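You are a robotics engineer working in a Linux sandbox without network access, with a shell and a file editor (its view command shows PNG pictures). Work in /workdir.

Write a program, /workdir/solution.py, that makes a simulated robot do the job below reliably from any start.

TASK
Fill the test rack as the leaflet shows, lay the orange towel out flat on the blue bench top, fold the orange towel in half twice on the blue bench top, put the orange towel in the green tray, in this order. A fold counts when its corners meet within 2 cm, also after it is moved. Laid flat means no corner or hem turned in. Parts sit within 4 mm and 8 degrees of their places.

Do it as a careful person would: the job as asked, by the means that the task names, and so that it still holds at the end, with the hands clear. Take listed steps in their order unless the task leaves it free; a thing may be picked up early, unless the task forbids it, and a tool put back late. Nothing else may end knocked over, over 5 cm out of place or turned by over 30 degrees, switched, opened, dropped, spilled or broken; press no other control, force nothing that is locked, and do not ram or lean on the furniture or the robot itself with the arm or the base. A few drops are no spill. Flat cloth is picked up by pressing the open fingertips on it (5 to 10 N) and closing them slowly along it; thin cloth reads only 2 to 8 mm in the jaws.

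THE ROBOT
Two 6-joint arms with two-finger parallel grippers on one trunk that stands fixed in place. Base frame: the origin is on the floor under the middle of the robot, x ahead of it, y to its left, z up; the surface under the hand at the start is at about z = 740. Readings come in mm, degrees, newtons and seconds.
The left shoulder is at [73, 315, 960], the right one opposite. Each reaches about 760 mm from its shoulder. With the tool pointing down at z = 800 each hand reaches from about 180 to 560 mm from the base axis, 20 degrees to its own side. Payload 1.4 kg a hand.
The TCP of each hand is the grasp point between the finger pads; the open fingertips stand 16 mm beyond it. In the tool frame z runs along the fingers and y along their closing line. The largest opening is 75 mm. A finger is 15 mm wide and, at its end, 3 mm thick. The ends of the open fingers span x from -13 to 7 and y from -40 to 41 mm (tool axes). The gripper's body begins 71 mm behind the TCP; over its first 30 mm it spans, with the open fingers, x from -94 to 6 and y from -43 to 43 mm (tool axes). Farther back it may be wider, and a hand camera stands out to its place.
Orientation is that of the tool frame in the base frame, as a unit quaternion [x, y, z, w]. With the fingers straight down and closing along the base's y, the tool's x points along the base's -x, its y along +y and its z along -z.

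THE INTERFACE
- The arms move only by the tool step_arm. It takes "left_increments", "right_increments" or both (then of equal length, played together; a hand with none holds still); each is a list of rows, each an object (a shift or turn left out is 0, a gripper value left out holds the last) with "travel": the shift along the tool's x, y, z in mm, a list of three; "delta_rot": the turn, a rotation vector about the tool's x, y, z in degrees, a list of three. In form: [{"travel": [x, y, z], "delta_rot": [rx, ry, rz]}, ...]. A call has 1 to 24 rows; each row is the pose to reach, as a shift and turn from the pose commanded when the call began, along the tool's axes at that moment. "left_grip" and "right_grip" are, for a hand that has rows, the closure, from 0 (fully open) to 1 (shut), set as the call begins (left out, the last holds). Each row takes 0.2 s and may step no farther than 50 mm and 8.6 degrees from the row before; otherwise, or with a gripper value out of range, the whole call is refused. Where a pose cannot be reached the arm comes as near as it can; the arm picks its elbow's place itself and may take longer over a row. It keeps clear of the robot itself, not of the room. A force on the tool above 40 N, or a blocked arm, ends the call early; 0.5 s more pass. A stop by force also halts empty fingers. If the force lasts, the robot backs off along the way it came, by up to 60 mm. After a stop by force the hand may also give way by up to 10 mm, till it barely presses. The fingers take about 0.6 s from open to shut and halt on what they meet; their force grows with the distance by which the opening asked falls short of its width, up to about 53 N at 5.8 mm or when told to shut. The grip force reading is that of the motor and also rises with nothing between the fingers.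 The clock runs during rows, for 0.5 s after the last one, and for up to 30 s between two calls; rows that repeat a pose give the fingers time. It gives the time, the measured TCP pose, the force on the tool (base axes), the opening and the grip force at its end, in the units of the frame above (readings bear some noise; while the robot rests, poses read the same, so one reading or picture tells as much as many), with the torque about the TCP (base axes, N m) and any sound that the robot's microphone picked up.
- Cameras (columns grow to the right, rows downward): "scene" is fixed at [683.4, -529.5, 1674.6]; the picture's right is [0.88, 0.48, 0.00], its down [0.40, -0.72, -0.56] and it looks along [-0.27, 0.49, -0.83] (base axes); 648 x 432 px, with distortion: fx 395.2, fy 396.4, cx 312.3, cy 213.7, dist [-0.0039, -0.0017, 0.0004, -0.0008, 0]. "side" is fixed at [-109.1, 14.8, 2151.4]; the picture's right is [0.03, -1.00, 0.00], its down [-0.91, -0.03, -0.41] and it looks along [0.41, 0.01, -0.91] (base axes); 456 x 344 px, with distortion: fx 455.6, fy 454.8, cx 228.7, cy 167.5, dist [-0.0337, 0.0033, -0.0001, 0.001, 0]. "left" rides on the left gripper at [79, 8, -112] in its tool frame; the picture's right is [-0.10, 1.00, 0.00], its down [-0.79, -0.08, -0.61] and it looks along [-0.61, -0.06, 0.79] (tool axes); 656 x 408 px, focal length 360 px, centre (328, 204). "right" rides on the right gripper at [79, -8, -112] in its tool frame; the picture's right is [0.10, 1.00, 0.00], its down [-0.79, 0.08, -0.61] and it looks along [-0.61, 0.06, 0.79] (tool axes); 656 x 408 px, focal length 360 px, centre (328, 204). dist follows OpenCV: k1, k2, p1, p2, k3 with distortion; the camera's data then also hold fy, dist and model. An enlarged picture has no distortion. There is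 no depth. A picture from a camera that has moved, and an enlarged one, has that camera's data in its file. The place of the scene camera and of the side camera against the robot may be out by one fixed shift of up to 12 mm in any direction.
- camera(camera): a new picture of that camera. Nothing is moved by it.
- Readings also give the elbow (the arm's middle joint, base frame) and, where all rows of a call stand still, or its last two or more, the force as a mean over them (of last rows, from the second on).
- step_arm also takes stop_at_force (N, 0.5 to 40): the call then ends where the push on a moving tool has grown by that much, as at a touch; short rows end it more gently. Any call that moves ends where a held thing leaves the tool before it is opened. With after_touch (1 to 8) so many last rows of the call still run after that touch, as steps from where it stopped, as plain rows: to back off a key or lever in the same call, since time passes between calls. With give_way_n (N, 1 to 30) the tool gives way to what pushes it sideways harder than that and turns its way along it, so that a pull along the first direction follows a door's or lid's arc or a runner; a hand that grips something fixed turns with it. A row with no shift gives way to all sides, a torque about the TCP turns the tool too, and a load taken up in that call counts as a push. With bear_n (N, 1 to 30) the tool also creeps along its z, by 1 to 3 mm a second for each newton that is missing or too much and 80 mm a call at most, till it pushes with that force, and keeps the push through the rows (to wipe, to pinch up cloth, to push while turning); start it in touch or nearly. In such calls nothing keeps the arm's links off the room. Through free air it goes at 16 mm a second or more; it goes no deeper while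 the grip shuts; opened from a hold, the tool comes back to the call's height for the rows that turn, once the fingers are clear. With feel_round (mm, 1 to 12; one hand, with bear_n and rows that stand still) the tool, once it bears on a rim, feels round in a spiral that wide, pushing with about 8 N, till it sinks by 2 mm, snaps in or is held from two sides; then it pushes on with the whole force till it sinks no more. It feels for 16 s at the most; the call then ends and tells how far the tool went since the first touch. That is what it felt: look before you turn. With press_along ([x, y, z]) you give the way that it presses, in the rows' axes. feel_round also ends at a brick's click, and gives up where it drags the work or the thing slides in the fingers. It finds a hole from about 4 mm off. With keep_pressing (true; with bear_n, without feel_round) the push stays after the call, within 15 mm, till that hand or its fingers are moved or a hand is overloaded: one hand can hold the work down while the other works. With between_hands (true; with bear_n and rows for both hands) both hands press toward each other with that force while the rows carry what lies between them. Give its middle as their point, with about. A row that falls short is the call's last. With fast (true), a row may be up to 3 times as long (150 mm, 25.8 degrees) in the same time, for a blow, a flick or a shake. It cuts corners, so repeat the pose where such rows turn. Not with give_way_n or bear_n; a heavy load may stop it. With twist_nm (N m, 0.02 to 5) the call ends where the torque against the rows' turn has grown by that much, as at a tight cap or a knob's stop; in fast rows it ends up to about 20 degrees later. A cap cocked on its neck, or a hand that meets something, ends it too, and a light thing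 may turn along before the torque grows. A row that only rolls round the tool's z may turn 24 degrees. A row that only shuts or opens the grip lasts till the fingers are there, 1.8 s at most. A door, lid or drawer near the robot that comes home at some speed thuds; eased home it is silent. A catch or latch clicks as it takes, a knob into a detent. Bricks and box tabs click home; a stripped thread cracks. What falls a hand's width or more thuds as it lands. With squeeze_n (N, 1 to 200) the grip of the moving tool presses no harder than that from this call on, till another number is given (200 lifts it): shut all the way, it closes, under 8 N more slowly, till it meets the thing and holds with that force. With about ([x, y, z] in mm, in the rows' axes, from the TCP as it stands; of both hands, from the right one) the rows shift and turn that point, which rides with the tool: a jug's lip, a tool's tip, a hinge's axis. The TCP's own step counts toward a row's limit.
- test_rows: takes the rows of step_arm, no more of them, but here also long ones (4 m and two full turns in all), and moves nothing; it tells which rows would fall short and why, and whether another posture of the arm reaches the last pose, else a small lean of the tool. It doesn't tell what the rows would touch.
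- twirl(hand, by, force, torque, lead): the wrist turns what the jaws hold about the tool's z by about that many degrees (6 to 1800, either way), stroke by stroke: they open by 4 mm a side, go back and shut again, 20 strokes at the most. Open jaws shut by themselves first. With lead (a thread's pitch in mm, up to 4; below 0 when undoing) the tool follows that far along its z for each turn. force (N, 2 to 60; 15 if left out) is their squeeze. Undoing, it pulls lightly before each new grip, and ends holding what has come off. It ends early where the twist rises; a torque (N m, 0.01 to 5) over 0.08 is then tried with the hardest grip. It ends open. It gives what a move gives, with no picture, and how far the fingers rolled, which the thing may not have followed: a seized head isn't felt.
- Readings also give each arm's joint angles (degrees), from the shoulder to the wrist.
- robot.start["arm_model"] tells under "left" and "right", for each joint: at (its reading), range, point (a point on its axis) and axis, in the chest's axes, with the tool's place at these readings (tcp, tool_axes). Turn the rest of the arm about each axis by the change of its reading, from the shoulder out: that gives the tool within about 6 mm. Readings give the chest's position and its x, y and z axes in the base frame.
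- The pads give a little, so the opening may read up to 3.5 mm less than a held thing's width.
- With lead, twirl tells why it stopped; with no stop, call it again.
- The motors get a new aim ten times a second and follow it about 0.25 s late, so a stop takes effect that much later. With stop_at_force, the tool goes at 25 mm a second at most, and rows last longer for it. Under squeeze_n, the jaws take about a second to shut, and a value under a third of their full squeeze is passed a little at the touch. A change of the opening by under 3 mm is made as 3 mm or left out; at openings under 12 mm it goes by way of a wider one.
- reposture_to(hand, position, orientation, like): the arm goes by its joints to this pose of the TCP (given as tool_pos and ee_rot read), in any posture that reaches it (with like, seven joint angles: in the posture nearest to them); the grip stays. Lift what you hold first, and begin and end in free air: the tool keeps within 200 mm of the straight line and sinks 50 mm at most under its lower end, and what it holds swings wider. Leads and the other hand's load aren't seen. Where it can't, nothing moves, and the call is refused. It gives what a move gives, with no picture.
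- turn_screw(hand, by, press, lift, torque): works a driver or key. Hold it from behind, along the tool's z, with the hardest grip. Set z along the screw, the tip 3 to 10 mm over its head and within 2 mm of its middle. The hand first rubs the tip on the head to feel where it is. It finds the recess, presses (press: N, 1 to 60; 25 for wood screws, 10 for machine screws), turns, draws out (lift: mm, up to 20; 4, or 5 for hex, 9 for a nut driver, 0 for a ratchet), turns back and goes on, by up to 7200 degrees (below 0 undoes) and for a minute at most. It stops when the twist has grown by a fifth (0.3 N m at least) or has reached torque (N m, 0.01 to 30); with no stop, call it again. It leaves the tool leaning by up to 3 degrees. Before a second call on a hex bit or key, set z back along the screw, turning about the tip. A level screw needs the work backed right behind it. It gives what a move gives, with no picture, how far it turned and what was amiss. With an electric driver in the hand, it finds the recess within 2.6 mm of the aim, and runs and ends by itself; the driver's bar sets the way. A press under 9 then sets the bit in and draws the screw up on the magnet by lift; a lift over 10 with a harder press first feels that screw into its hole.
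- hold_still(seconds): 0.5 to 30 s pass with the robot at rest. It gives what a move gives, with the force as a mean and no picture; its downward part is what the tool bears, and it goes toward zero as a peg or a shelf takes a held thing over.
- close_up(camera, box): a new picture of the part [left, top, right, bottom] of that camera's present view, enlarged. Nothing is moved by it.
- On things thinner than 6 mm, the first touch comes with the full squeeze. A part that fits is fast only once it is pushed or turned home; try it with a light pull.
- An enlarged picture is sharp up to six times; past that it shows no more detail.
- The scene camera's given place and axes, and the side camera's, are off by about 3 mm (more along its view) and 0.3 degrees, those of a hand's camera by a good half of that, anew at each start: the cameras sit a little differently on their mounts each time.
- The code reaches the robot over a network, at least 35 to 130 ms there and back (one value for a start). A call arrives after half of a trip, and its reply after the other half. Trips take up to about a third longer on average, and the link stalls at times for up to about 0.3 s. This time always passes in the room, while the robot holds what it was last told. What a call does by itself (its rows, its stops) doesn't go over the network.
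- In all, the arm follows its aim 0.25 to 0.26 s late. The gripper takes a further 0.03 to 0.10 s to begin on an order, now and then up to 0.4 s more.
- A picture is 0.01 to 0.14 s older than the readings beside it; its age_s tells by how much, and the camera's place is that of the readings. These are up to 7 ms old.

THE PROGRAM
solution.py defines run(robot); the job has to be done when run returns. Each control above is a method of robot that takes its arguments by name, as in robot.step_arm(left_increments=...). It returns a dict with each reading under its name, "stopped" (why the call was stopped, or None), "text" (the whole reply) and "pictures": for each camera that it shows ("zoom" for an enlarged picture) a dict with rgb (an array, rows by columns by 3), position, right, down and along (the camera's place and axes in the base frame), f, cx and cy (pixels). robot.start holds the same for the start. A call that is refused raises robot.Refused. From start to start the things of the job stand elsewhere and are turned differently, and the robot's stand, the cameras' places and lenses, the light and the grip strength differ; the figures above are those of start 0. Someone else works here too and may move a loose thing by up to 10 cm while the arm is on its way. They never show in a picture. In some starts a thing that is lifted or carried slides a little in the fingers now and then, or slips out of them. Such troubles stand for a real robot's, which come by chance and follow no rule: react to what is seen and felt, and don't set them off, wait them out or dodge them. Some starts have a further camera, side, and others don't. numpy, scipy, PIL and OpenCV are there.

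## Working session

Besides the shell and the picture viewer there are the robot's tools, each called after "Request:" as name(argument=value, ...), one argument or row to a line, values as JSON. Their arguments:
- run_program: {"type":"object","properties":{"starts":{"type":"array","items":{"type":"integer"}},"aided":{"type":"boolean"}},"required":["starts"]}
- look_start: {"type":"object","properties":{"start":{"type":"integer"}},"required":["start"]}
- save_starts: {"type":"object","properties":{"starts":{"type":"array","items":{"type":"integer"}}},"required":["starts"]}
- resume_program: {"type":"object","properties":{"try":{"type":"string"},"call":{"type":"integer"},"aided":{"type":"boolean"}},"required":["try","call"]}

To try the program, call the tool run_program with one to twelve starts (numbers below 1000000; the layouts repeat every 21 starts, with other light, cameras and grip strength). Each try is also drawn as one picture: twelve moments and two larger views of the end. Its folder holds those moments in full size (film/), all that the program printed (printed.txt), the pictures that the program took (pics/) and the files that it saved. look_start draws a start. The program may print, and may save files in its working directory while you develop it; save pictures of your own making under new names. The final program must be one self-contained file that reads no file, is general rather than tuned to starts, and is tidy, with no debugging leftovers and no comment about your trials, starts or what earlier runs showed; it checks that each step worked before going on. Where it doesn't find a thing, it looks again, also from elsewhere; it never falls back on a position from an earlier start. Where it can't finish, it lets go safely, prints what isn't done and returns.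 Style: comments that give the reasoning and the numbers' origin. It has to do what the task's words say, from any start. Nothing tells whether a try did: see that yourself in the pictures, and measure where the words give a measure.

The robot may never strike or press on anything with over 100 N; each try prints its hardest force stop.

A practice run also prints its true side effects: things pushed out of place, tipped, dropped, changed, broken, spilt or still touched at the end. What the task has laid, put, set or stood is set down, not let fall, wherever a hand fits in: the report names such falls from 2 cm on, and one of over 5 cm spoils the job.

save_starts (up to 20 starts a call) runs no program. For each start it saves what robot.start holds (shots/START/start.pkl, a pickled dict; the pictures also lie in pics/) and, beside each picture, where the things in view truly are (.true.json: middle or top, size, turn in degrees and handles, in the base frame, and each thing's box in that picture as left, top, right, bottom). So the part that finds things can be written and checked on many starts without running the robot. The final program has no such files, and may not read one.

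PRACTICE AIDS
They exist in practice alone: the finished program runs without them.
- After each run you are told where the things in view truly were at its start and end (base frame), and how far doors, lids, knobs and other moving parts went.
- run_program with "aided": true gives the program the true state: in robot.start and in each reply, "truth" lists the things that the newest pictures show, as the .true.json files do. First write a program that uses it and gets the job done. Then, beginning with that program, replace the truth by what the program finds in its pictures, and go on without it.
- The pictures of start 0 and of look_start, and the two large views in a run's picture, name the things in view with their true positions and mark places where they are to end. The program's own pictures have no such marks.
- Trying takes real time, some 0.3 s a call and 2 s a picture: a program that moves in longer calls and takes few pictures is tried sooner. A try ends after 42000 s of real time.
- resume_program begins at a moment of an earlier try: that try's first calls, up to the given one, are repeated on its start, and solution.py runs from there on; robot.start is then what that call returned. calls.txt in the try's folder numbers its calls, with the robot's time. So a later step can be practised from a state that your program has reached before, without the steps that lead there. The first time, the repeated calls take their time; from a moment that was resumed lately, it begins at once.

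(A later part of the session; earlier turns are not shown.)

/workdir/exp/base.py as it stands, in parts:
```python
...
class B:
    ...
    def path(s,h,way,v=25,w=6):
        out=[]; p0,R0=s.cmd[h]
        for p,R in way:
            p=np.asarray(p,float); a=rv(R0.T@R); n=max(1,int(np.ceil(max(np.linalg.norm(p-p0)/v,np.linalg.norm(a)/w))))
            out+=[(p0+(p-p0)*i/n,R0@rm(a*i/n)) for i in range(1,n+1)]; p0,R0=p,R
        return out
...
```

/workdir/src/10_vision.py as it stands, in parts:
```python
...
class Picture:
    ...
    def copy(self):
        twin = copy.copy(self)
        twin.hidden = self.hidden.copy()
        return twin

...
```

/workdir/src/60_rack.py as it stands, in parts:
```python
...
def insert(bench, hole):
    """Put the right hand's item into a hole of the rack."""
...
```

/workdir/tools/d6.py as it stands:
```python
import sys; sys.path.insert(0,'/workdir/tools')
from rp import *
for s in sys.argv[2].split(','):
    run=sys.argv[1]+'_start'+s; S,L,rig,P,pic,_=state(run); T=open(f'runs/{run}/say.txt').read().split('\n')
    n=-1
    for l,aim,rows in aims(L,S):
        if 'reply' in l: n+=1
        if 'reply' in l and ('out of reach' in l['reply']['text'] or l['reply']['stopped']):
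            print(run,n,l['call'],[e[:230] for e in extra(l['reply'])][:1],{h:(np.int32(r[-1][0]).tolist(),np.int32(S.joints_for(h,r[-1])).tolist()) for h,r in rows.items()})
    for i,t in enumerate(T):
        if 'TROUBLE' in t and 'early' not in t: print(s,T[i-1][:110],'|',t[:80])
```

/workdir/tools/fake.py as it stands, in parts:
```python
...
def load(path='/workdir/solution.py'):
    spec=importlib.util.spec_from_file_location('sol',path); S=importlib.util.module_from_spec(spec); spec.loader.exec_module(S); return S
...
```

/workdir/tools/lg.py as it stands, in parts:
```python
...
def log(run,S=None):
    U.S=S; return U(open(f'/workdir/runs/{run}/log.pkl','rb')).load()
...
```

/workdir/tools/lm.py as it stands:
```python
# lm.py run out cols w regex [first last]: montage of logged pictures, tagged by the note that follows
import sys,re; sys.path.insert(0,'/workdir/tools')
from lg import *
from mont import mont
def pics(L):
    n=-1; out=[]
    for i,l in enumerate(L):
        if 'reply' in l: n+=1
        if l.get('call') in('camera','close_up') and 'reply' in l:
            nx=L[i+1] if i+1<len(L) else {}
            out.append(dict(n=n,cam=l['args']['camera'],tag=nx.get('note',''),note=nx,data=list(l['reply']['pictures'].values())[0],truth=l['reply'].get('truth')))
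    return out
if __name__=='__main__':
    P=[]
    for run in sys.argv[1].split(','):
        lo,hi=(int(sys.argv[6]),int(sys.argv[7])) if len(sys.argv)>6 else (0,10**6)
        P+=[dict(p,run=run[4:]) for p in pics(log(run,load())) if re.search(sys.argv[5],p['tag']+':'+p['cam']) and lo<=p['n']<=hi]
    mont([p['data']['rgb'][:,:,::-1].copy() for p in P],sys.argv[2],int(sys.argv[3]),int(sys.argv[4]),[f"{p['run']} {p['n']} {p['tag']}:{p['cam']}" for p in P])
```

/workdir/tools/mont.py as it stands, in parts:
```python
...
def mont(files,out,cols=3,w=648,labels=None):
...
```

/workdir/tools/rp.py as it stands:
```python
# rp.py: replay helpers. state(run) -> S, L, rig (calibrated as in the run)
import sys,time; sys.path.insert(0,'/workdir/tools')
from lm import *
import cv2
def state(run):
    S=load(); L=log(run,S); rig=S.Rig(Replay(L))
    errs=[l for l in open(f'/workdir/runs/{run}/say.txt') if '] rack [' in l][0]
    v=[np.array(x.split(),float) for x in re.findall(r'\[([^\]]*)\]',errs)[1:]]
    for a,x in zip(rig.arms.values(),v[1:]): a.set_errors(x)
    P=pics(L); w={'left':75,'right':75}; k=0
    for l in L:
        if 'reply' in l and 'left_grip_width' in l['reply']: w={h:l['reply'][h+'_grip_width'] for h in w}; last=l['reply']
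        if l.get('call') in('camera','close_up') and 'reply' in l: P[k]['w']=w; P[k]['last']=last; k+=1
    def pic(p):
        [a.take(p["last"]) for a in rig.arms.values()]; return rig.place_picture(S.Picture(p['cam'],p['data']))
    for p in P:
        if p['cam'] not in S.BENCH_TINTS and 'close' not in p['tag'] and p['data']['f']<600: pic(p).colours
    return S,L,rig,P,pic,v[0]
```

Request:
run_program(
  starts=[42,43,44,45,47,49,51,55,57,58,60,62],
  aided=true,
)

```text
start 42: the program ran to its end; ended at 494 s after 253 calls; force stops 0; side effects: none; picture: runs/014_start42/film.png
truly, at the start (base frame, mm): acidity test bottle middle [392.0, 314.0, 776.0], turned -128.0 degrees; sample vial middle [426.0, 520.0, 770.0], turned -171.0 degrees; ammonia test bottle middle [397.0, 372.0, 776.0], turned 100.0 degrees; sample vial middle [285.0, 208.0, 770.0], turned -103.0 degrees; nitrite test bottle middle [321.0, 422.0, 776.0], turned -164.0 degrees; sample vial middle [501.0, 118.0, 770.0], turned 124.0 degrees; sample cup middle [360.0, 111.0, 765.0], turned 174.0 degrees; orange towel middle [586.0, 337.0, 762.0], its own corners [[588.0, 374.0, 743.0], [655.0, 268.0, 744.0], [582.0, 230.0, 769.0], [496.0, 429.0, 743.0]], 29% lying open; blue bench top top [615.0, -10.0, 740.0], turned -90.0 degrees; green tray top [530.0, -350.0, 744.0], turned -90.0 degrees; test rack middle [345.0, -330.0, 754.0], turned -90.0 degrees
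truly, at the end (base frame, mm): acidity test bottle middle [366.0, -261.0, 782.0], turned 156.0 degrees; sample vial middle [322.0, -350.0, 776.0], turned 90.0 degrees; ammonia test bottle middle [366.0, -305.0, 782.0], turned -5.0 degrees; sample vial middle [322.0, -305.0, 776.0], turned -180.0 degrees; nitrite test bottle middle [366.0, -350.0, 782.0], turned 89.0 degrees; sample vial middle [322.0, -262.0, 776.0], turned 90.0 degrees; sample cup middle [344.0, -399.0, 771.0], turned 144.0 degrees; orange towel middle [586.0, 337.0, 762.0], its own corners [[588.0, 374.0, 743.0], [655.0, 268.0, 744.0], [582.0, 230.0, 769.0], [496.0, 429.0, 743.0]], 29% lying open; blue bench top top [615.0, -10.0, 740.0], turned -90.0 degrees; green tray top [530.0, -350.0, 744.0], turned -90.0 degrees; test rack middle [345.0, -330.0, 754.0], turned -90.0 degrees; towel tray middle [530.0, -350.0, 755.0], turned -90.0 degrees
rack ok
_pickle.PicklingError: Can't pickle <class '<run_path>.Bench'>: import of module '<run_path>' failed

start 43: the program ran to its end; ended at 541 s after 273 calls; force stops 0; side effects: none; picture: runs/014_start43/film.png
truly, at the start (base frame, mm): acidity test bottle middle [476.0, 260.0, 776.0], turned 53.0 degrees; sample vial middle [406.0, 388.0, 770.0], turned -119.0 degrees; ammonia test bottle middle [444.0, 504.0, 776.0], turned -142.0 degrees; sample vial middle [396.0, 260.0, 770.0], turned -59.0 degrees; nitrite test bottle middle [482.0, 328.0, 776.0], turned -44.0 degrees; sample vial middle [426.0, 136.0, 770.0], turned 92.0 degrees; sample cup middle [548.0, 113.0, 765.0], turned -94.0 degrees; orange towel middle [693.0, 331.0, 762.0], its own corners [[704.0, 366.0, 743.0], [755.0, 250.0, 744.0], [684.0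, 229.0, 778.0], [619.0, 435.0, 744.0]], 28% lying open; blue bench top top [715.0, -10.0, 740.0], turned -90.0 degrees; green tray top [630.0, -350.0, 744.0], turned -90.0 degrees; test rack middle [445.0, -330.0, 754.0], turned -90.0 degrees
truly, at the end (base frame, mm): acidity test bottle middle [466.0, -262.0, 782.0], turned 83.0 degrees; sample vial middle [423.0, -350.0, 776.0], turned -180.0 degrees; ammonia test bottle middle [466.0, -306.0, 782.0], turned 100.0 degrees; sample vial middle [422.0, -306.0, 776.0], turned -90.0 degrees; nitrite test bottle middle [466.0, -349.0, 782.0], turned -164.0 degrees; sample vial middle [422.0, -261.0, 776.0], turned 0.0 degrees; sample cup middle [444.0, -399.0, 771.0], turned 135.0 degrees; orange towel middle [693.0, 331.0, 762.0], its own corners [[704.0, 366.0, 743.0], [755.0, 250.0, 744.0], [684.0, 229.0, 778.0], [619.0, 435.0, 744.0]], 28% lying open; blue bench top top [715.0, -10.0, 740.0], turned -90.0 degrees; green tray top [630.0, -350.0, 744.0], turned -90.0 degrees; test rack middle [445.0, -330.0, 754.0], turned -90.0 degrees; towel tray middle [630.0, -350.0, 755.0], turned -90.0 degrees
rack ok
_pickle.PicklingError: Can't pickle <class '<run_path>.Bench'>: import of module '<run_path>' failed

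start 44: the program ran to its end; ended at 559 s after 287 calls; force stops 0; side effects: none; picture: runs/014_start44/film.png
truly, at the start (base frame, mm): acidity test bottle middle [346.0, 180.0, 776.0], turned 147.0 degrees; sample vial middle [256.0, 543.0, 770.0], turned -137.0 degrees; ammonia test bottle middle [334.0, 466.0, 776.0], turned -174.0 degrees; sample vial middle [322.0, 677.0, 770.0], turned 18.0 degrees; nitrite test bottle middle [279.0, 426.0, 776.0], turned 30.0 degrees; sample vial middle [295.0, 317.0, 770.0], turned 164.0 degrees; sample cup middle [356.0, 570.0, 765.0], turned 17.0 degrees; orange towel middle [499.0, 417.0, 762.0], its own corners [[495.0, 453.0, 743.0], [576.0, 357.0, 743.0], [509.0, 313.0, 776.0], [395.0, 492.0, 743.0]], 28% lying open; blue bench top top [565.0, 140.0, 740.0], turned -90.0 degrees; green tray top [480.0, -200.0, 744.0], turned -90.0 degrees; test rack middle [295.0, -180.0, 754.0], turned -90.0 degrees; towel tray middle [480.0, -200.0, 755.0], turned -90.0 degrees
truly, at the end (base frame, mm): acidity test bottle middle [316.0, -112.0, 782.0], turned 146.0 degrees; sample vial middle [272.0, -156.0, 776.0], turned -180.0 degrees; ammonia test bottle middle [316.0, -155.0, 782.0], turned 81.0 degrees; sample vial middle [272.0, -200.0, 776.0], turned 0.0 degrees; nitrite test bottle middle [316.0, -200.0, 782.0], turned -75.0 degrees; sample vial middle [272.0, -112.0, 776.0], turned 90.0 degrees; sample cup middle [294.0, -249.0, 771.0], turned -58.0 degrees; orange towel middle [499.0, 417.0, 762.0], its own corners [[495.0, 453.0, 743.0], [576.0, 357.0, 743.0], [509.0, 313.0, 776.0], [395.0, 492.0, 743.0]], 28% lying open; blue bench top top [565.0, 140.0, 740.0], turned -90.0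 degrees; green tray top [480.0, -200.0, 744.0], turned -90.0 degrees; test rack middle [295.0, -180.0, 754.0], turned -90.0 degrees; towel tray middle [480.0, -200.0, 755.0], turned -90.0 degrees
Trying again: the jaws did not close on the cup.
rack ok
_pickle.PicklingError: Can't pickle <class '<run_path>.Bench'>: import of module '<run_path>' failed

start 45: the program ran to its end; ended at 550 s after 277 calls; force stops 0; side effects: none; picture: runs/014_start45/film.png
truly, at the start (base frame, mm): acidity test bottle middle [320.0, 118.0, 776.0], turned 98.0 degrees; sample vial middle [312.0, 366.0, 770.0], turned -126.0 degrees; ammonia test bottle middle [368.0, 273.0, 776.0], turned -117.0 degrees; sample vial middle [250.0, 183.0, 770.0], turned 18.0 degrees; nitrite test bottle middle [246.0, 306.0, 776.0], turned 120.0 degrees; sample vial middle [360.0, 526.0, 770.0], turned 39.0 degrees; sample cup middle [266.0, 545.0, 765.0], turned -128.0 degrees; orange towel middle [521.0, 330.0, 762.0], its own corners [[524.0, 367.0, 743.0], [600.0, 263.0, 743.0], [531.0, 225.0, 767.0], [423.0, 412.0, 743.0]], 28% lying open; blue bench top top [565.0, 40.0, 740.0], turned -90.0 degrees; green tray top [480.0, -300.0, 744.0], turned -90.0 degrees; test rack middle [295.0, -280.0, 754.0], turned -90.0 degrees; towel tray middle [480.0, -300.0, 755.0], turned -90.0 degrees
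truly, at the end (base frame, mm): acidity test bottle middle [317.0, -212.0, 782.0], turned 143.0 degrees; sample vial middle [273.0, -255.0, 776.0], turned 90.0 degrees; ammonia test bottle middle [316.0, -255.0, 782.0], turned 138.0 degrees; sample vial middle [272.0, -212.0, 776.0], turned 0.0 degrees; nitrite test bottle middle [316.0, -299.0, 782.0], turned 15.0 degrees; sample vial middle [272.0, -300.0, 776.0], turned 0.0 degrees; sample cup middle [295.0, -348.0, 771.0], turned 111.0 degrees; orange towel middle [521.0, 330.0, 762.0], its own corners [[524.0, 367.0, 743.0], [600.0, 263.0, 743.0], [531.0, 225.0, 767.0], [423.0, 412.0, 743.0]], 28% lying open; blue bench top top [565.0, 40.0, 740.0], turned -90.0 degrees; green tray top [480.0, -300.0, 744.0], turned -90.0 degrees; test rack middle [295.0, -280.0, 754.0], turned -90.0 degrees; towel tray middle [480.0, -300.0, 755.0], turned -90.0 degrees
Trying again: a move ended early: out of reach.
rack ok
_pickle.PicklingError: Can't pickle <class '<run_path>.Bench'>: import of module '<run_path>' failed

start 47: the program ran to its end; ended at 555 s after 291 calls; force stops 0; side effects: none; picture: runs/014_start47/film.png
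truly, at the start (base frame, mm): acidity test bottle middle [274.0, 206.0, 776.0], turned 4.0 degrees; sample vial middle [358.0, 500.0, 770.0], turned -143.0 degrees; ammonia test bottle middle [393.0, 420.0, 776.0], turned 23.0 degrees; sample vial middle [388.0, 197.0, 770.0], turned -143.0 degrees; nitrite test bottle middle [326.0, 398.0, 776.0], turned -82.0 degrees; sample vial middle [452.0, 145.0, 770.0], turned 159.0 degrees; sample cup middle [391.0, 123.0, 765.0], turned -116.0 degrees; orange towel middle [486.0, 238.0, 761.0], its own corners [[498.0, 267.0, 743.0], [546.0, 149.0, 743.0], [466.0, 154.0, 799.0], [413.0, 343.0, 743.0]], 31% lying open; blue bench top top [615.0, -10.0, 740.0], turned -90.0 degrees; green tray top [530.0, -350.0, 744.0], turned -90.0 degrees; test rack middle [345.0, -330.0, 754.0], turned -90.0 degrees
truly, at the end (base frame, mm): acidity test bottle middle [367.0, -261.0, 782.0], turned 48.0 degrees; sample vial middle [323.0, -349.0, 776.0], turned 179.0 degrees; ammonia test bottle middle [368.0, -305.0, 782.0], turned -83.0 degrees; sample vial middle [323.0, -304.0, 776.0], turned 90.0 degrees; nitrite test bottle middle [367.0, -349.0, 782.0], turned 173.0 degrees; sample vial middle [323.0, -261.0, 776.0], turned 90.0 degrees; sample cup middle [345.0, -398.0, 771.0], turned 123.0 degrees; orange towel middle [485.0, 238.0, 760.0], its own corners [[498.0, 267.0, 743.0], [546.0, 149.0, 743.0], [477.0, 138.0, 773.0], [413.0, 343.0, 743.0]], 31% lying open; blue bench top top [615.0, -10.0, 740.0], turned -90.0 degrees; green tray top [530.0, -350.0, 744.0], turned -90.0 degrees; test rack middle [346.0, -330.0, 754.0], turned -90.0 degrees; towel tray middle [530.0, -350.0, 755.0], turned -90.0 degrees
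rack ok
_pickle.PicklingError: Can't pickle <class '<run_path>.Bench'>: import of module '<run_path>' failed

start 49: the program ran to its end; ended at 613 s after 339 calls; force stops 0; side effects: none; picture: runs/014_start49/film.png
truly, at the start (base frame, mm): acidity test bottle middle [392.0, 423.0, 776.0], turned -3.0 degrees; sample vial middle [344.0, 184.0, 770.0], turned -156.0 degrees; ammonia test bottle middle [473.0, 205.0, 776.0], turned -54.0 degrees; sample vial middle [558.0, 615.0, 770.0], turned -9.0 degrees; nitrite test bottle middle [386.0, 126.0, 776.0], turned -167.0 degrees; sample vial middle [523.0, 502.0, 770.0], turned 45.0 degrees; sample cup middle [355.0, 370.0, 765.0], turned 155.0 degrees; orange towel middle [573.0, 321.0, 762.0], its own corners [[575.0, 358.0, 743.0], [651.0, 258.0, 743.0], [594.0, 215.0, 750.0], [477.0, 400.0, 743.0]], 30% lying open; blue bench top top [665.0, 40.0, 740.0], turned -90.0 degrees; green tray top [580.0, -300.0, 744.0], turned -90.0 degrees; test rack middle [395.0, -280.0, 754.0], turned -90.0 degrees
truly, at the end (base frame, mm): acidity test bottle middle [417.0, -212.0, 782.0], turned -33.0 degrees; sample vial middle [372.0, -211.0, 776.0], turned -180.0 degrees; ammonia test bottle middle [416.0, -255.0, 782.0], turned -159.0 degrees; sample vial middle [373.0, -299.0, 776.0], turned 0.0 degrees; nitrite test bottle middle [416.0, -299.0, 782.0], turned 89.0 degrees; sample vial middle [372.0, -256.0, 776.0], turned -90.0 degrees; sample cup middle [395.0, -349.0, 771.0], turned 90.0 degrees; orange towel middle [573.0, 321.0, 762.0], its own corners [[575.0, 358.0, 743.0], [651.0, 258.0, 743.0], [594.0, 215.0, 750.0], [477.0, 400.0, 743.0]], 30% lying open; blue bench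 top top [665.0, 40.0, 740.0], turned -90.0 degrees; green tray top [580.0, -300.0, 744.0], turned -90.0 degrees; test rack middle [395.0, -280.0, 754.0], turned -90.0 degrees; towel tray middle [580.0, -300.0, 755.0], turned -90.0 degrees
Trying again: the cup does not go into its hole.
rack ok
_pickle.PicklingError: Can't pickle <class '<run_path>.Bench'>: import of module '<run_path>' failed

start 51: the program ran to its end; ended at 582 s after 305 calls; force stops 0; side effects: none; picture: runs/014_start51/film.png
truly, at the start (base frame, mm): acidity test bottle middle [422.0, 537.0, 776.0], turned -66.0 degrees; sample vial middle [350.0, 457.0, 770.0], turned -60.0 degrees; ammonia test bottle middle [505.0, 534.0, 776.0], turned -121.0 degrees; sample vial middle [348.0, 148.0, 770.0], turned 41.0 degrees; nitrite test bottle middle [523.0, 188.0, 776.0], turned -74.0 degrees; sample vial middle [451.0, 277.0, 770.0], turned -173.0 degrees; sample cup middle [385.0, 285.0, 765.0], turned 109.0 degrees; orange towel middle [598.0, 319.0, 761.0], its own corners [[591.0, 348.0, 742.0], [681.0, 266.0, 744.0], [616.0, 220.0, 774.0], [487.0, 381.0, 743.0]], 28% lying open; blue bench top top [665.0, 40.0, 740.0], turned -90.0 degrees; green tray top [580.0, -300.0, 744.0], turned -90.0 degrees; test rack middle [395.0, -280.0, 754.0], turned -90.0 degrees
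truly, at the end (base frame, mm): acidity test bottle middle [417.0, -211.0, 782.0], turned -37.0 degrees; sample vial middle [373.0, -300.0, 776.0], turned 0.0 degrees; ammonia test bottle middle [416.0, -256.0, 782.0], turned 60.0 degrees; sample vial middle [373.0, -212.0, 776.0], turned 0.0 degrees; nitrite test bottle middle [417.0, -299.0, 782.0], turned -179.0 degrees; sample vial middle [373.0, -254.0, 776.0], turned 180.0 degrees; sample cup middle [394.0, -349.0, 771.0], turned -10.0 degrees; orange towel middle [598.0, 319.0, 761.0], its own corners [[591.0, 348.0, 742.0], [681.0, 266.0, 744.0], [616.0, 220.0, 774.0], [487.0, 381.0, 743.0]], 28% lying open; blue bench top top [665.0, 40.0, 740.0], turned -90.0 degrees; green tray top [580.0, -300.0, 744.0], turned -90.0 degrees; test rack middle [395.0, -280.0, 754.0], turned -90.0 degrees; towel tray middle [580.0, -300.0, 755.0], turned -90.0 degrees
Trying again: the vial does not go into its hole.
rack ok
_pickle.PicklingError: Can't pickle <class '<run_path>.Bench'>: import of module '<run_path>' failed

start 55: the program ran to its end; ended at 440 s after 222 calls; force stops 0; side effects: none; picture: runs/014_start55/film.png
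truly, at the start (base frame, mm): acidity test bottle middle [400.0, 319.0, 776.0], turned -92.0 degrees; sample vial middle [218.0, 647.0, 770.0], turned 97.0 degrees; ammonia test bottle middle [263.0, 638.0, 776.0], turned 92.0 degrees; sample vial middle [317.0, 596.0, 770.0], turned 66.0 degrees; nitrite test bottle middle [266.0, 244.0, 776.0], turned 164.0 degrees; sample vial middle [194.0, 238.0, 770.0], turned 86.0 degrees; sample cup middle [279.0, 416.0, 765.0], turned -15.0 degrees; orange towel middle [446.0, 458.0, 762.0], its own corners [[443.0, 495.0, 743.0], [523.0, 397.0, 744.0], [455.0, 357.0, 777.0], [343.0, 534.0, 743.0]], 27% lying open; blue bench top top [515.0, 190.0, 740.0], turned -90.0 degrees; green tray top [430.0, -150.0, 744.0], turned -90.0 degrees; test rack middle [245.0, -130.0, 754.0], turned -90.0 degrees; towel tray middle [430.0, -150.0, 755.0], turned -90.0 degrees
truly, at the end (base frame, mm): acidity test bottle middle [266.0, -62.0, 782.0], turned -108.0 degrees; sample vial middle [224.0, -106.0, 776.0], turned -90.0 degrees; ammonia test bottle middle [266.0, -106.0, 782.0], turned -45.0 degrees; sample vial middle [222.0, -62.0, 776.0], turned -90.0 degrees; nitrite test bottle middle [266.0, -149.0, 782.0], turned -1.0 degrees; sample vial middle [194.0, 238.0, 770.0], turned 86.0 degrees; sample cup middle [279.0, 416.0, 765.0], turned -15.0 degrees; orange towel middle [446.0, 458.0, 762.0], its own corners [[443.0, 495.0, 743.0], [523.0, 397.0, 744.0], [455.0, 357.0, 777.0], [343.0, 534.0, 743.0]], 27% lying open; blue bench top top [515.0, 190.0, 740.0], turned -90.0 degrees; green tray top [430.0, -150.0, 744.0], turned -90.0 degrees; test rack middle [245.0, -130.0, 754.0], turned -90.0 degrees; towel tray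 middle [430.0, -150.0, 755.0], turned -90.0 degrees
Trying again: neither hand can grip the vial.
Trying again: neither hand can grip the vial.
Trying again: neither hand can grip the vial.
Trying again: neither hand can grip the vial.
Trying again: neither hand can grip the vial.
Trying again: neither hand can grip the vial.
Trying again: neither hand can grip the vial.
Trying again: neither hand can grip the vial.
Trying again: neither hand can grip the vial.
Trying again: neither hand can grip the vial.
RACKFAIL missing in the rack: vial, cup
_pickle.PicklingError: Can't pickle <class '<run_path>.Bench'>: import of module '<run_path>' failed

start 57: the program ran to its end; ended at 535 s after 276 calls; force stops 0; side effects: none; picture: runs/014_start57/film.png
truly, at the start (base frame, mm): acidity test bottle middle [340.0, 272.0, 776.0], turned 50.0 degrees; sample vial middle [314.0, 338.0, 770.0], turned -66.0 degrees; ammonia test bottle middle [279.0, 594.0, 776.0], turned 131.0 degrees; sample vial middle [269.0, 452.0, 770.0], turned -9.0 degrees; nitrite test bottle middle [334.0, 125.0, 776.0], turned -17.0 degrees; sample vial middle [285.0, 493.0, 770.0], turned 62.0 degrees; sample cup middle [333.0, 210.0, 765.0], turned -168.0 degrees; orange towel middle [501.0, 398.0, 760.0], its own corners [[521.0, 438.0, 743.0], [544.0, 318.0, 744.0], [457.0, 282.0, 743.0], [441.0, 516.0, 743.0]], 30% lying open; blue bench top top [565.0, 40.0, 740.0], turned -90.0 degrees; green tray top [480.0, -300.0, 744.0], turned -90.0 degrees; test rack middle [295.0, -280.0, 754.0], turned -90.0 degrees; towel tray middle [480.0, -300.0, 755.0], turned -90.0 degrees
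truly, at the end (base frame, mm): acidity test bottle middle [316.0, -212.0, 782.0], turned 80.0 degrees; sample vial middle [273.0, -212.0, 776.0], turned -90.0 degrees; ammonia test bottle middle [316.0, -255.0, 782.0], turned 41.0 degrees; sample vial middle [272.0, -300.0, 776.0], turned -90.0 degrees; nitrite test bottle middle [316.0, -299.0, 782.0], turned 133.0 degrees; sample vial middle [272.0, -256.0, 776.0], turned -1.0 degrees; sample cup middle [294.0, -348.0, 771.0], turned 87.0 degrees; orange towel middle [501.0, 398.0, 760.0], its own corners [[521.0, 438.0, 743.0], [544.0, 318.0, 744.0], [457.0, 282.0, 743.0], [441.0, 516.0, 743.0]], 30% lying open; blue bench top top [565.0, 40.0, 740.0], turned -90.0 degrees; green tray top [480.0, -300.0, 744.0], turned -90.0 degrees; test rack middle [295.0, -280.0, 754.0], turned -90.0 degrees; towel tray middle [480.0, -300.0, 755.0], turned -90.0 degrees
Trying again: the vial is no longer where it was seen.
rack ok
_pickle.PicklingError: Can't pickle <class '<run_path>.Bench'>: import of module '<run_path>' failed

start 58: the program ran to its end; ended at 578 s after 294 calls; force stops 0; side effects: none; picture: runs/014_start58/film.png
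truly, at the start (base frame, mm): acidity test bottle middle [298.0, 209.0, 776.0], turned -50.0 degrees; sample vial middle [296.0, 142.0, 770.0], turned 97.0 degrees; ammonia test bottle middle [365.0, 426.0, 776.0], turned -80.0 degrees; sample vial middle [258.0, 400.0, 770.0], turned 90.0 degrees; nitrite test bottle middle [294.0, 582.0, 776.0], turned -147.0 degrees; sample vial middle [311.0, 481.0, 770.0], turned -57.0 degrees; sample cup middle [262.0, 305.0, 765.0], turned -43.0 degrees; orange towel middle [517.0, 315.0, 761.0], its own corners [[515.0, 346.0, 742.0], [581.0, 241.0, 744.0], [508.0, 213.0, 772.0], [423.0, 399.0, 743.0]], 28% lying open; blue bench top top [565.0, 40.0, 740.0], turned -90.0 degrees; green tray top [480.0, -300.0, 744.0], turned -90.0 degrees; test rack middle [295.0, -280.0, 754.0], turned -90.0 degrees
truly, at the end (base frame, mm): acidity test bottle middle [317.0, -211.0, 782.0], turned 57.0 degrees; sample vial middle [273.0, -211.0, 776.0], turned 0.0 degrees; ammonia test bottle middle [316.0, -254.0, 782.0], turned 176.0 degrees; sample vial middle [272.0, -255.0, 776.0], turned 0.0 degrees; nitrite test bottle middle [316.0, -299.0, 782.0], turned 108.0 degrees; sample vial middle [273.0, -299.0, 776.0], turned -90.0 degrees; sample cup middle [294.0, -348.0, 771.0], turned -149.0 degrees; orange towel middle [517.0, 315.0, 761.0], its own corners [[515.0, 346.0, 742.0], [581.0, 241.0, 744.0], [508.0, 213.0, 772.0], [423.0, 399.0, 743.0]], 28% lying open; blue bench top top [565.0, 40.0, 740.0], turned -90.0 degrees; green tray top [480.0, -300.0, 744.0], turned -90.0 degrees; test rack middle [295.0, -280.0, 754.0], turned -90.0 degrees; towel tray middle [480.0, -300.0, 755.0], turned -90.0 degrees
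Trying again: the vial does not go into its hole.
rack ok
_pickle.PicklingError: Can't pickle <class '<run_path>.Bench'>: import of module '<run_path>' failed

start 60: the program ran to its end; ended at 477 s after 241 calls; force stops 0; side effects: none; picture: runs/014_start60/film.png
truly, at the start (base frame, mm): acidity test bottle middle [408.0, 515.0, 776.0], turned 158.0 degrees; sample vial middle [406.0, 271.0, 770.0], turned 151.0 degrees; ammonia test bottle middle [314.0, 493.0, 776.0], turned 141.0 degrees; sample vial middle [326.0, 124.0, 770.0], turned -47.0 degrees; nitrite test bottle middle [450.0, 612.0, 776.0], turned -42.0 degrees; sample vial middle [379.0, 457.0, 770.0], turned -139.0 degrees; sample cup middle [303.0, 329.0, 765.0], turned -88.0 degrees; orange towel middle [567.0, 361.0, 760.0], its own corners [[576.0, 396.0, 743.0], [616.0, 278.0, 743.0], [535.0, 243.0, 747.0], [502.0, 466.0, 743.0]], 31% lying open; blue bench top top [615.0, 90.0, 740.0], turned -90.0 degrees; green tray top [530.0, -250.0, 744.0], turned -90.0 degrees; test rack middle [345.0, -230.0, 754.0], turned -90.0 degrees; towel tray middle [530.0, -250.0, 755.0], turned -90.0 degrees
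truly, at the end (base frame, mm): acidity test bottle middle [367.0, -162.0, 782.0], turned 107.0 degrees; sample vial middle [323.0, -205.0, 776.0], turned 90.0 degrees; ammonia test bottle middle [368.0, -206.0, 782.0], turned 34.0 degrees; sample vial middle [323.0, -161.0, 776.0], turned 0.0 degrees; nitrite test bottle middle [366.0, -249.0, 782.0], turned 151.0 degrees; sample vial middle [322.0, -250.0, 776.0], turned -180.0 degrees; sample cup middle [344.0, -298.0, 771.0], turned 165.0 degrees; orange towel middle [567.0, 361.0, 760.0], its own corners [[576.0, 396.0, 743.0], [616.0, 278.0, 743.0], [535.0, 243.0, 747.0], [502.0, 466.0, 743.0]], 31% lying open; blue bench top top [615.0, 90.0, 740.0], turned -90.0 degrees; green tray top [530.0, -250.0, 744.0], turned -90.0 degrees; test rack middle [345.0, -230.0, 754.0], turned -90.0 degrees; towel tray middle [530.0, -250.0, 755.0], turned -90.0 degrees
rack ok
_pickle.PicklingError: Can't pickle <class '<run_path>.Bench'>: import of module '<run_path>' failed

start 62: the program ran to its end; ended at 518 s after 276 calls; force stops 0; side effects: none; picture: runs/014_start62/film.png
truly, at the start (base frame, mm): acidity test bottle middle [363.0, 465.0, 776.0], turned -35.0 degrees; sample vial middle [244.0, 227.0, 770.0], turned -47.0 degrees; ammonia test bottle middle [278.0, 282.0, 776.0], turned -157.0 degrees; sample vial middle [458.0, 202.0, 770.0], turned 73.0 degrees; nitrite test bottle middle [321.0, 383.0, 776.0], turned 82.0 degrees; sample vial middle [354.0, 161.0, 770.0], turned -18.0 degrees; sample cup middle [277.0, 129.0, 765.0], turned -179.0 degrees; orange towel middle [489.0, 398.0, 762.0], its own corners [[485.0, 433.0, 743.0], [576.0, 349.0, 744.0], [510.0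, 301.0, 769.0], [385.0, 462.0, 743.0]], 27% lying open; blue bench top top [565.0, 40.0, 740.0], turned -90.0 degrees; green tray top [480.0, -300.0, 744.0], turned -90.0 degrees; test rack middle [295.0, -280.0, 754.0], turned -90.0 degrees; towel tray middle [480.0, -300.0, 755.0], turned -90.0 degrees
truly, at the end (base frame, mm): acidity test bottle middle [317.0, -212.0, 782.0], turned -63.0 degrees; sample vial middle [273.0, -256.0, 776.0], turned -90.0 degrees; ammonia test bottle middle [316.0, -256.0, 782.0], turned 100.0 degrees; sample vial middle [273.0, -299.0, 776.0], turned 0.0 degrees; nitrite test bottle middle [316.0, -300.0, 782.0], turned -23.0 degrees; sample vial middle [273.0, -212.0, 776.0], turned -90.0 degrees; sample cup middle [295.0, -349.0, 771.0], turned 118.0 degrees; orange towel middle [489.0, 398.0, 762.0], its own corners [[485.0, 433.0, 743.0], [576.0, 349.0, 744.0], [510.0, 301.0, 769.0], [385.0, 462.0, 743.0]], 28% lying open; blue bench top top [565.0, 40.0, 740.0], turned -90.0 degrees; green tray top [480.0, -300.0, 744.0], turned -90.0 degrees; test rack middle [295.0, -280.0, 754.0], turned -90.0 degrees; towel tray middle [480.0, -300.0, 755.0], turned -90.0 degrees
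Trying again: the jaws did not close on the vial.
rack ok
_pickle.PicklingError: Can't pickle <class '<run_path>.Bench'>: import of module '<run_path>' failed
```

```bash
cd /workdir; for s in 44 45 49 51 55 57 58 62; do echo "== $s"; grep -B7 -m1 TROUBLE runs/014_start$s/say.txt | cut -c1-170; done; python3 tools/d6.py 014 42,43,44,45,47,49,51,55,57,58,60,62 2>&1 | grep step_arm | cut -c1-300
```

```text
== 44
[233 452s]   rack 97 107 [-0.5 -0.4 -0.2]
[233 452s] over vial foot [-0.1 -0.6  4.8] [-0.  -0.1  0.1]
[234 455s] down 10.1 [  0.3   0.2 -14.9] [-1.   0.4  1.8]
[235 457s] home 22.1 [-0.6  0.8  7. ]
[238 460s]   rack 99 119 [-0.5 -0.5  0.1]
[238 460s] racked vial 0.99 1.0
[243 471s] pick left cup miss [ 2.  -1.5  0.7] w 21.0 open 55.8 yaw 60
[244 473s] TROUBLE the jaws did not close on the cup
== 45
[165 321s] over vial foot [ 0.  -0.4  5.4] [-0.   0.2 -0.1]
[166 324s] down 10.8 [ -0.2  -0.2 -16.2] [-0.9  0.6  2.4]
[167 326s] home 22.2 [-0.3  0.6 10.9]
[170 330s]   rack 180 185 [-0.6 -0.8 -0. ]
[170 330s] racked vial 0.92 1.0
[175 341s] pick left vial miss [-0.6  0.  -1.6] w 19.8 open 42.0 yaw 53
[179 351s] held left vial q 0.63 d [-6.7  0.8 13.2] [-0.5 -9.5  0.1]
[182 358s] TROUBLE a move ended early: out of reach
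== 49
[291 539s]   rack 48 59 [-0.2 -0.2  0.4]
[291 539s] over cup foot [ 1.2 -1.   5.8] [-0.1 -0.  -0.1]
[293 541s]   rack 47 59 [-0.2 -0.3  0.6]
[293 541s] over cup foot [-0.1 -0.3  5.7] [-0.1  0.1  0.2]
[294 544s] down 0.5 [-0.2 -0.3 -6.2] [-0.6  0.9 10.8]
[295 544s]   rack 47 48 [-0.1 -0.1  0.2]
[295 544s] rim [-0.1  0.   0.2]
[296 546s] TROUBLE the cup does not go into its hole
== 51
[239 459s]   rack 78 97 [-1.3 -1.1  0.1]
[239 459s] rim [-0.1  0.   0.1]
[241 462s]   rack 80 102 [-1.2 -1.   0.7]
[241 462s] over vial foot [-1.2  0.3  4. ] [ 0.1  0.2 -0.1]
[242 464s] down 0.6 [-0.3 -0.3 -4.6] [ 0.1  0.9 10. ]
[243 464s]   rack 75 95 [-1.3 -1.   0.4]
[243 464s] rim [ 0.1 -0.  -0.3]
[244 466s] TROUBLE the vial does not go into its hole
== 55
[195 408s] over vial foot [ 1.7 -0.9  4.6] [-0.1 -0.2 -0.2]
[197 410s]   rack 138 139 [-1.1  1.4 -1.2]
[197 410s] over vial foot [ 0.5 -0.4  4.1] [-0.2 -0.2  0.2]
[198 413s] down 9.8 [  0.5  -0.1 -13.9] [-0.5 -0.7  2.4]
[199 415s] home 23.7 [0.7 1.2 6.3]
[202 418s]   rack 139 153 [-1.6  2.3  0.1]
[202 418s] racked vial 0.78 1.0
[202 418s] TROUBLE neither hand can grip the vial
== 57
[152 291s] held right vial q 0.86 d [ 1.4  0.  -0. ] [ 0.2  0.8 -0. ]
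[155 298s]   rack 170 171 [-0.9  0.3 -0.6]
[155 298s] over vial foot [0.4 0.3 7.9] [-0.1 -0.4  0.1]
[156 300s] down 10.4 [  0.1  -0.3 -18.3] [1.4 1.  2.3]
[157 302s] home 19.2 [-2.1  0.2 11.4]
[160 305s]   rack 185 187 [-0.9  0.8  0. ]
[160 305s] racked vial 0.91 1.0
[163 313s] TROUBLE the vial is no longer where it was seen
== 58
[162 314s]   rack 49 57 [-0.4  1.2 -1.1]
[162 314s] rim [ 0.2 -0.  -0.4]
[164 317s]   rack 52 60 [-0.5  0.9 -0.7]
[164 317s] over vial foot [-0.5 -0.2  5.2] [ 0.1 -0.1 -0.1]
[165 319s] down 0.8 [-1.5  0.1 -6. ] [-2.5 -1.8 17.9]
[166 319s]   rack 51 54 [-0.6  1.5 -0.9]
[166 319s] rim [ 0.1 -0.  -0.2]
[167 322s] TROUBLE the vial does not go into its hole
== 62
[160 308s]   rack 165 166 [ 0.3  0.7 -0.9]
[160 308s] over vial foot [-0.1 -0.1  5.3] [ 0.1 -0.1  0.1]
[161 310s] down 9.7 [  0.1  -0.4 -15.1] [-0.2  1.6  3. ]
[162 312s] home 20.6 [0.1 1.8 9.9]
[165 315s]   rack 175 187 [-0.3  0.3  0.1]
[165 315s] racked vial 0.84 1.0
[170 327s] pick left vial miss [1.3 3.  1.5] w 23.2 open 42.0 yaw 71
[171 329s] TROUBLE the jaws did not close on the vial
014_start45 182 step_arm ['left hand out of reach, approached as far as the arm can: row 3 (row 3: joint 4 at its end (1 is at the shoulder); short by 8.0 mm and 0.0 degrees)'] {'left': ([370, -12, 876], [-45, 72, 14, 99, 0, -1])}
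014_start45 183 step_arm ['left hand out of reach, approached as far as the arm can: row 2 (row 2: joint 4 at its end (1 is at the shoulder); short by 8.0 mm and 0.0 degrees)'] {'left': ([368, -11, 889], [-45, 72, 13, 102, 0, -2])}
```

```bash
cd /workdir; ls -l --time-style=full-iso runs/014_start42/ runs/014_start49 | awk '{print $5,$7,$9}'; grep -n "over\|down\|rim\|held" runs/014_start49/say.txt | tail -42 | cut -c1-130; sed -n '/held left vial q 0.63/,+14p' runs/014_start45/say.txt | cut -c1-150
```

```text
  
  
5007 00:00:00.000000000 calls.txt
0 18:53:56.170005365 cp253.pkl
4096 18:54:49.370007609 film
1394284 00:00:00.000000000 film.png
67668858 18:53:56.218005367 log.pkl
4096 18:53:55.701087365 pics
109 18:53:56.177052905 printed.txt
6956 18:53:56.177052905 say.txt
105717 18:32:36.008787008 solution.py
  
  
  
6745 00:00:00.000000000 calls.txt
0 19:02:50.958027922 cp339.pkl
4096 19:03:42.046030077 film
1595256 00:00:00.000000000 film.png
95270734 19:02:51.022027925 log.pkl
12288 19:02:50.420130755 pics
158 19:02:50.965512005 printed.txt
10754 19:02:50.965512005 say.txt
105717 18:32:35.486931455 solution.py
101:[234 448s] over vial foot [-0.7 -1.6  4.8] [-0.3  0.1 -0.7]
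103:[236 450s] over vial foot [-1.  -1.3  4.8] [0.  0.1 0.1]
105:[238 452s] over vial foot [-1.2  0.5  3.9] [-0.2  0.2  0.2]
107:[240 454s] over vial foot [-1.2 -0.1  5.2] [ 0.5 -0.8  0.4]
109:[242 457s] over vial foot [-0.3  0.7  3.7] [ 0.   0.4 -0.2]
110:[243 459s] down 8.6 [  1.5  -0.1 -12.3] [0.2 0.9 2.3]
115:[255 483s] held left cup q 0.98 d [-0.8 -0.1 -0. ] [-0.1 -0.2 -0. ]
117:[268 508s] held right cup q 0.91 d [-2.6  0.3 -0.1] [0.2 4.2 0. ]
119:[271 514s] over cup foot [-0.5  2.8  5.8] [ 0.6 -0.1  0.6]
121:[273 517s] over cup foot [0.7 0.3 6.6] [ 0.4  0.2 -0. ]
122:[274 519s] down -2.0 [ 0.   0.  -4.6] [-1.3 -0.4 11.3]
124:[275 519s] rim [-1.3  0.1  2.4]
126:[277 522s] over cup foot [-0.1  0.2  5.4] [-0.1 -0.1  0. ]
127:[278 524s] down 0.2 [ 0.  -0.2 -5.6] [ 0.1  0.4 11. ]
129:[279 524s] rim [-0.2  0.   0.3]
131:[281 527s] over cup foot [-0.1 -0.   4.6] [-0.1  0.1 -0.1]
132:[282 529s] down 0.7 [-0.2 -0.3 -5.3] [ 1.8  0.4 11.3]
134:[283 529s] rim [ 0.2 -0.  -0.4]
136:[285 532s] over cup foot [ 0.6 -0.   4.9] [ 0.2 -0.3 -0.2]
137:[286 534s] down 0.5 [-0.5 -0.1 -5.4] [ 0.1  0.5 10.2]
139:[287 534s] rim [-0.   0.   0.1]
141:[289 536s] over cup foot [-1.5  0.3  4.3] [-0.3  0.2 -0. ]
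143:[291 539s] over cup foot [ 1.2 -1.   5.8] [-0.1 -0.  -0.1]
145:[293 541s] over cup foot [-0.1 -0.3  5.7] [-0.1  0.1  0.2]
146:[294 544s] down 0.5 [-0.2 -0.3 -6.2] [-0.6  0.9 10.8]
148:[295 544s] rim [-0.1  0.   0.2]
150:[300 555s] held right cup q 0.93 d [3.4 0.  0.1] [-0.6 -3.7 -0. ]
159:[311 574s] held right cup q 0.93 d [-0.   0.9 -0.1] [-0.7  3.9  0. ]
161:[314 580s] over cup foot [-1.2  0.1  4.5] [1.4 1.2 1.9]
163:[316 583s] over cup foot [-0.7  1.8  6.4] [ 0.4 -1.1 -0.5]
165:[318 585s] over cup foot [-0.7  0.7  3.8] [-0.2  0.5 -0.3]
166:[319 587s] down 4.0 [-0.2 -0.1 -7.8] [0.  0.4 8.4]
168:[320 587s] rim [ 1.8 -0.2 -3.3]
170:[322 590s] over cup foot [-0.3  0.3  5.3] [-0.6 -0.1 -0.2]
171:[323 592s] down 0.9 [-0.1 -0.6 -6.2] [0.3 0.8 9.4]
173:[324 592s] rim [ 0.2 -0.  -0.5]
175:[326 595s] over cup foot [-0.8  0.   5.6] [-0.3 -0.4 -0.1]
176:[327 597s] down 0.6 [-0.4 -0.3 -6.2] [-0.2  0.6 10. ]
178:[328 597s] rim [ 0.2 -0.  -0.5]
180:[330 600s] over cup foot [-1.3  0.   5.8] [-0.5 -0.3 -0.2]
182:[332 602s] over cup foot [-0.6 -0.7  4.2] [-0.5  0.1 -0.2]
183:[333 604s] down 9.5 [  1.3  -0.1 -13.8] [0.2 0.7 3. ]
[179 351s] held left vial q 0.63 d [-6.7  0.8 13.2] [-0.5 -9.5  0.1]
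[182 358s] TROUBLE a move ended early: out of reach
[187 368s]   rack 167 176 [-1.   2.2  0. ]
[187 368s] racked blue bottle 0.91 1.0
[187 368s] racked green bottle 0.98 1.0
[187 368s] racked red bottle 0.99 1.0
[187 368s] racked vial 0.0 1.0
[189 374s]   rack 32 137 [-98.4 116.2  -1.9]
[191 379s]   rack 187 197 [ 0.7 -1.4  0.2]
[191 379s] racked vial 0.94 1.0
[195 387s] pick right vial miss [-0.3  0.   0.7] w 19.7 open 42.0 yaw 45
[197 389s] held right vial q 0.84 d [-1.   0.5 -0. ] [-0.2  0.4 -0. ]
[200 396s]   rack 136 142 [-0.5 -1.9 -0.6]
[200 396s] over vial foot [-1.4  2.4  7.7] [ 0.1 -0.1  0.5]
[202 398s]   rack 138 138 [-0.6 -1.9 -0.5]
```

```bash
cd /workdir; cat tools/mont.py; python3 - <<'E'
import sys; sys.path.insert(0,'/workdir/tools')
from lm import *
S=load(); ims=[];lab=[]
for s,lo,hi in ((44,240,252),(45,174,190),(49,262,300),(57,160,168),(62,166,178)):
    for p in pics(log(f'014_start{s}',S)):
        if lo<=p['n']<=hi and p['tag'] in('hover','held'): ims.append(p['data']['rgb'][:,:,::-1].copy()); lab.append(f"{s} {p['n']} {p['tag']}:{p['cam']}")
mont(ims,'v/p.png',4,450,lab)
E
```

```text
import sys,cv2,numpy as np
def mont(files,out,cols=3,w=648,labels=None):
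    ims=[]
    for i,f in enumerate(files):
        im=cv2.imread(f) if isinstance(f,str) else f
        if im is None: im=np.zeros((100,150,3),np.uint8)
        h=int(im.shape[0]*w/im.shape[1]); im=cv2.resize(im,(w,h),interpolation=cv2.INTER_AREA if w<im.shape[1] else cv2.INTER_CUBIC)
        lab=labels[i] if labels else ('/'.join(f.split('/')[-3:]) if isinstance(f,str) else str(i))
        cv2.putText(im,lab,(4,14),0,0.45,(0,0,0),3);cv2.putText(im,lab,(4,14),0,0.45,(0,255,255),1)
        ims.append(im)
    H=max(i.shape[0] for i in ims)
    rows=(len(ims)+cols-1)//cols
    M=np.zeros((rows*H,cols*w,3),np.uint8)
    for k,im in enumerate(ims):
        r,c=divmod(k,cols); M[r*H:r*H+im.shape[0],c*w:(c+1)*w]=im
    cv2.imwrite(out,M)
if __name__=='__main__':
    mont(sys.argv[4:],sys.argv[1],int(sys.argv[2]),int(sys.argv[3]))
```

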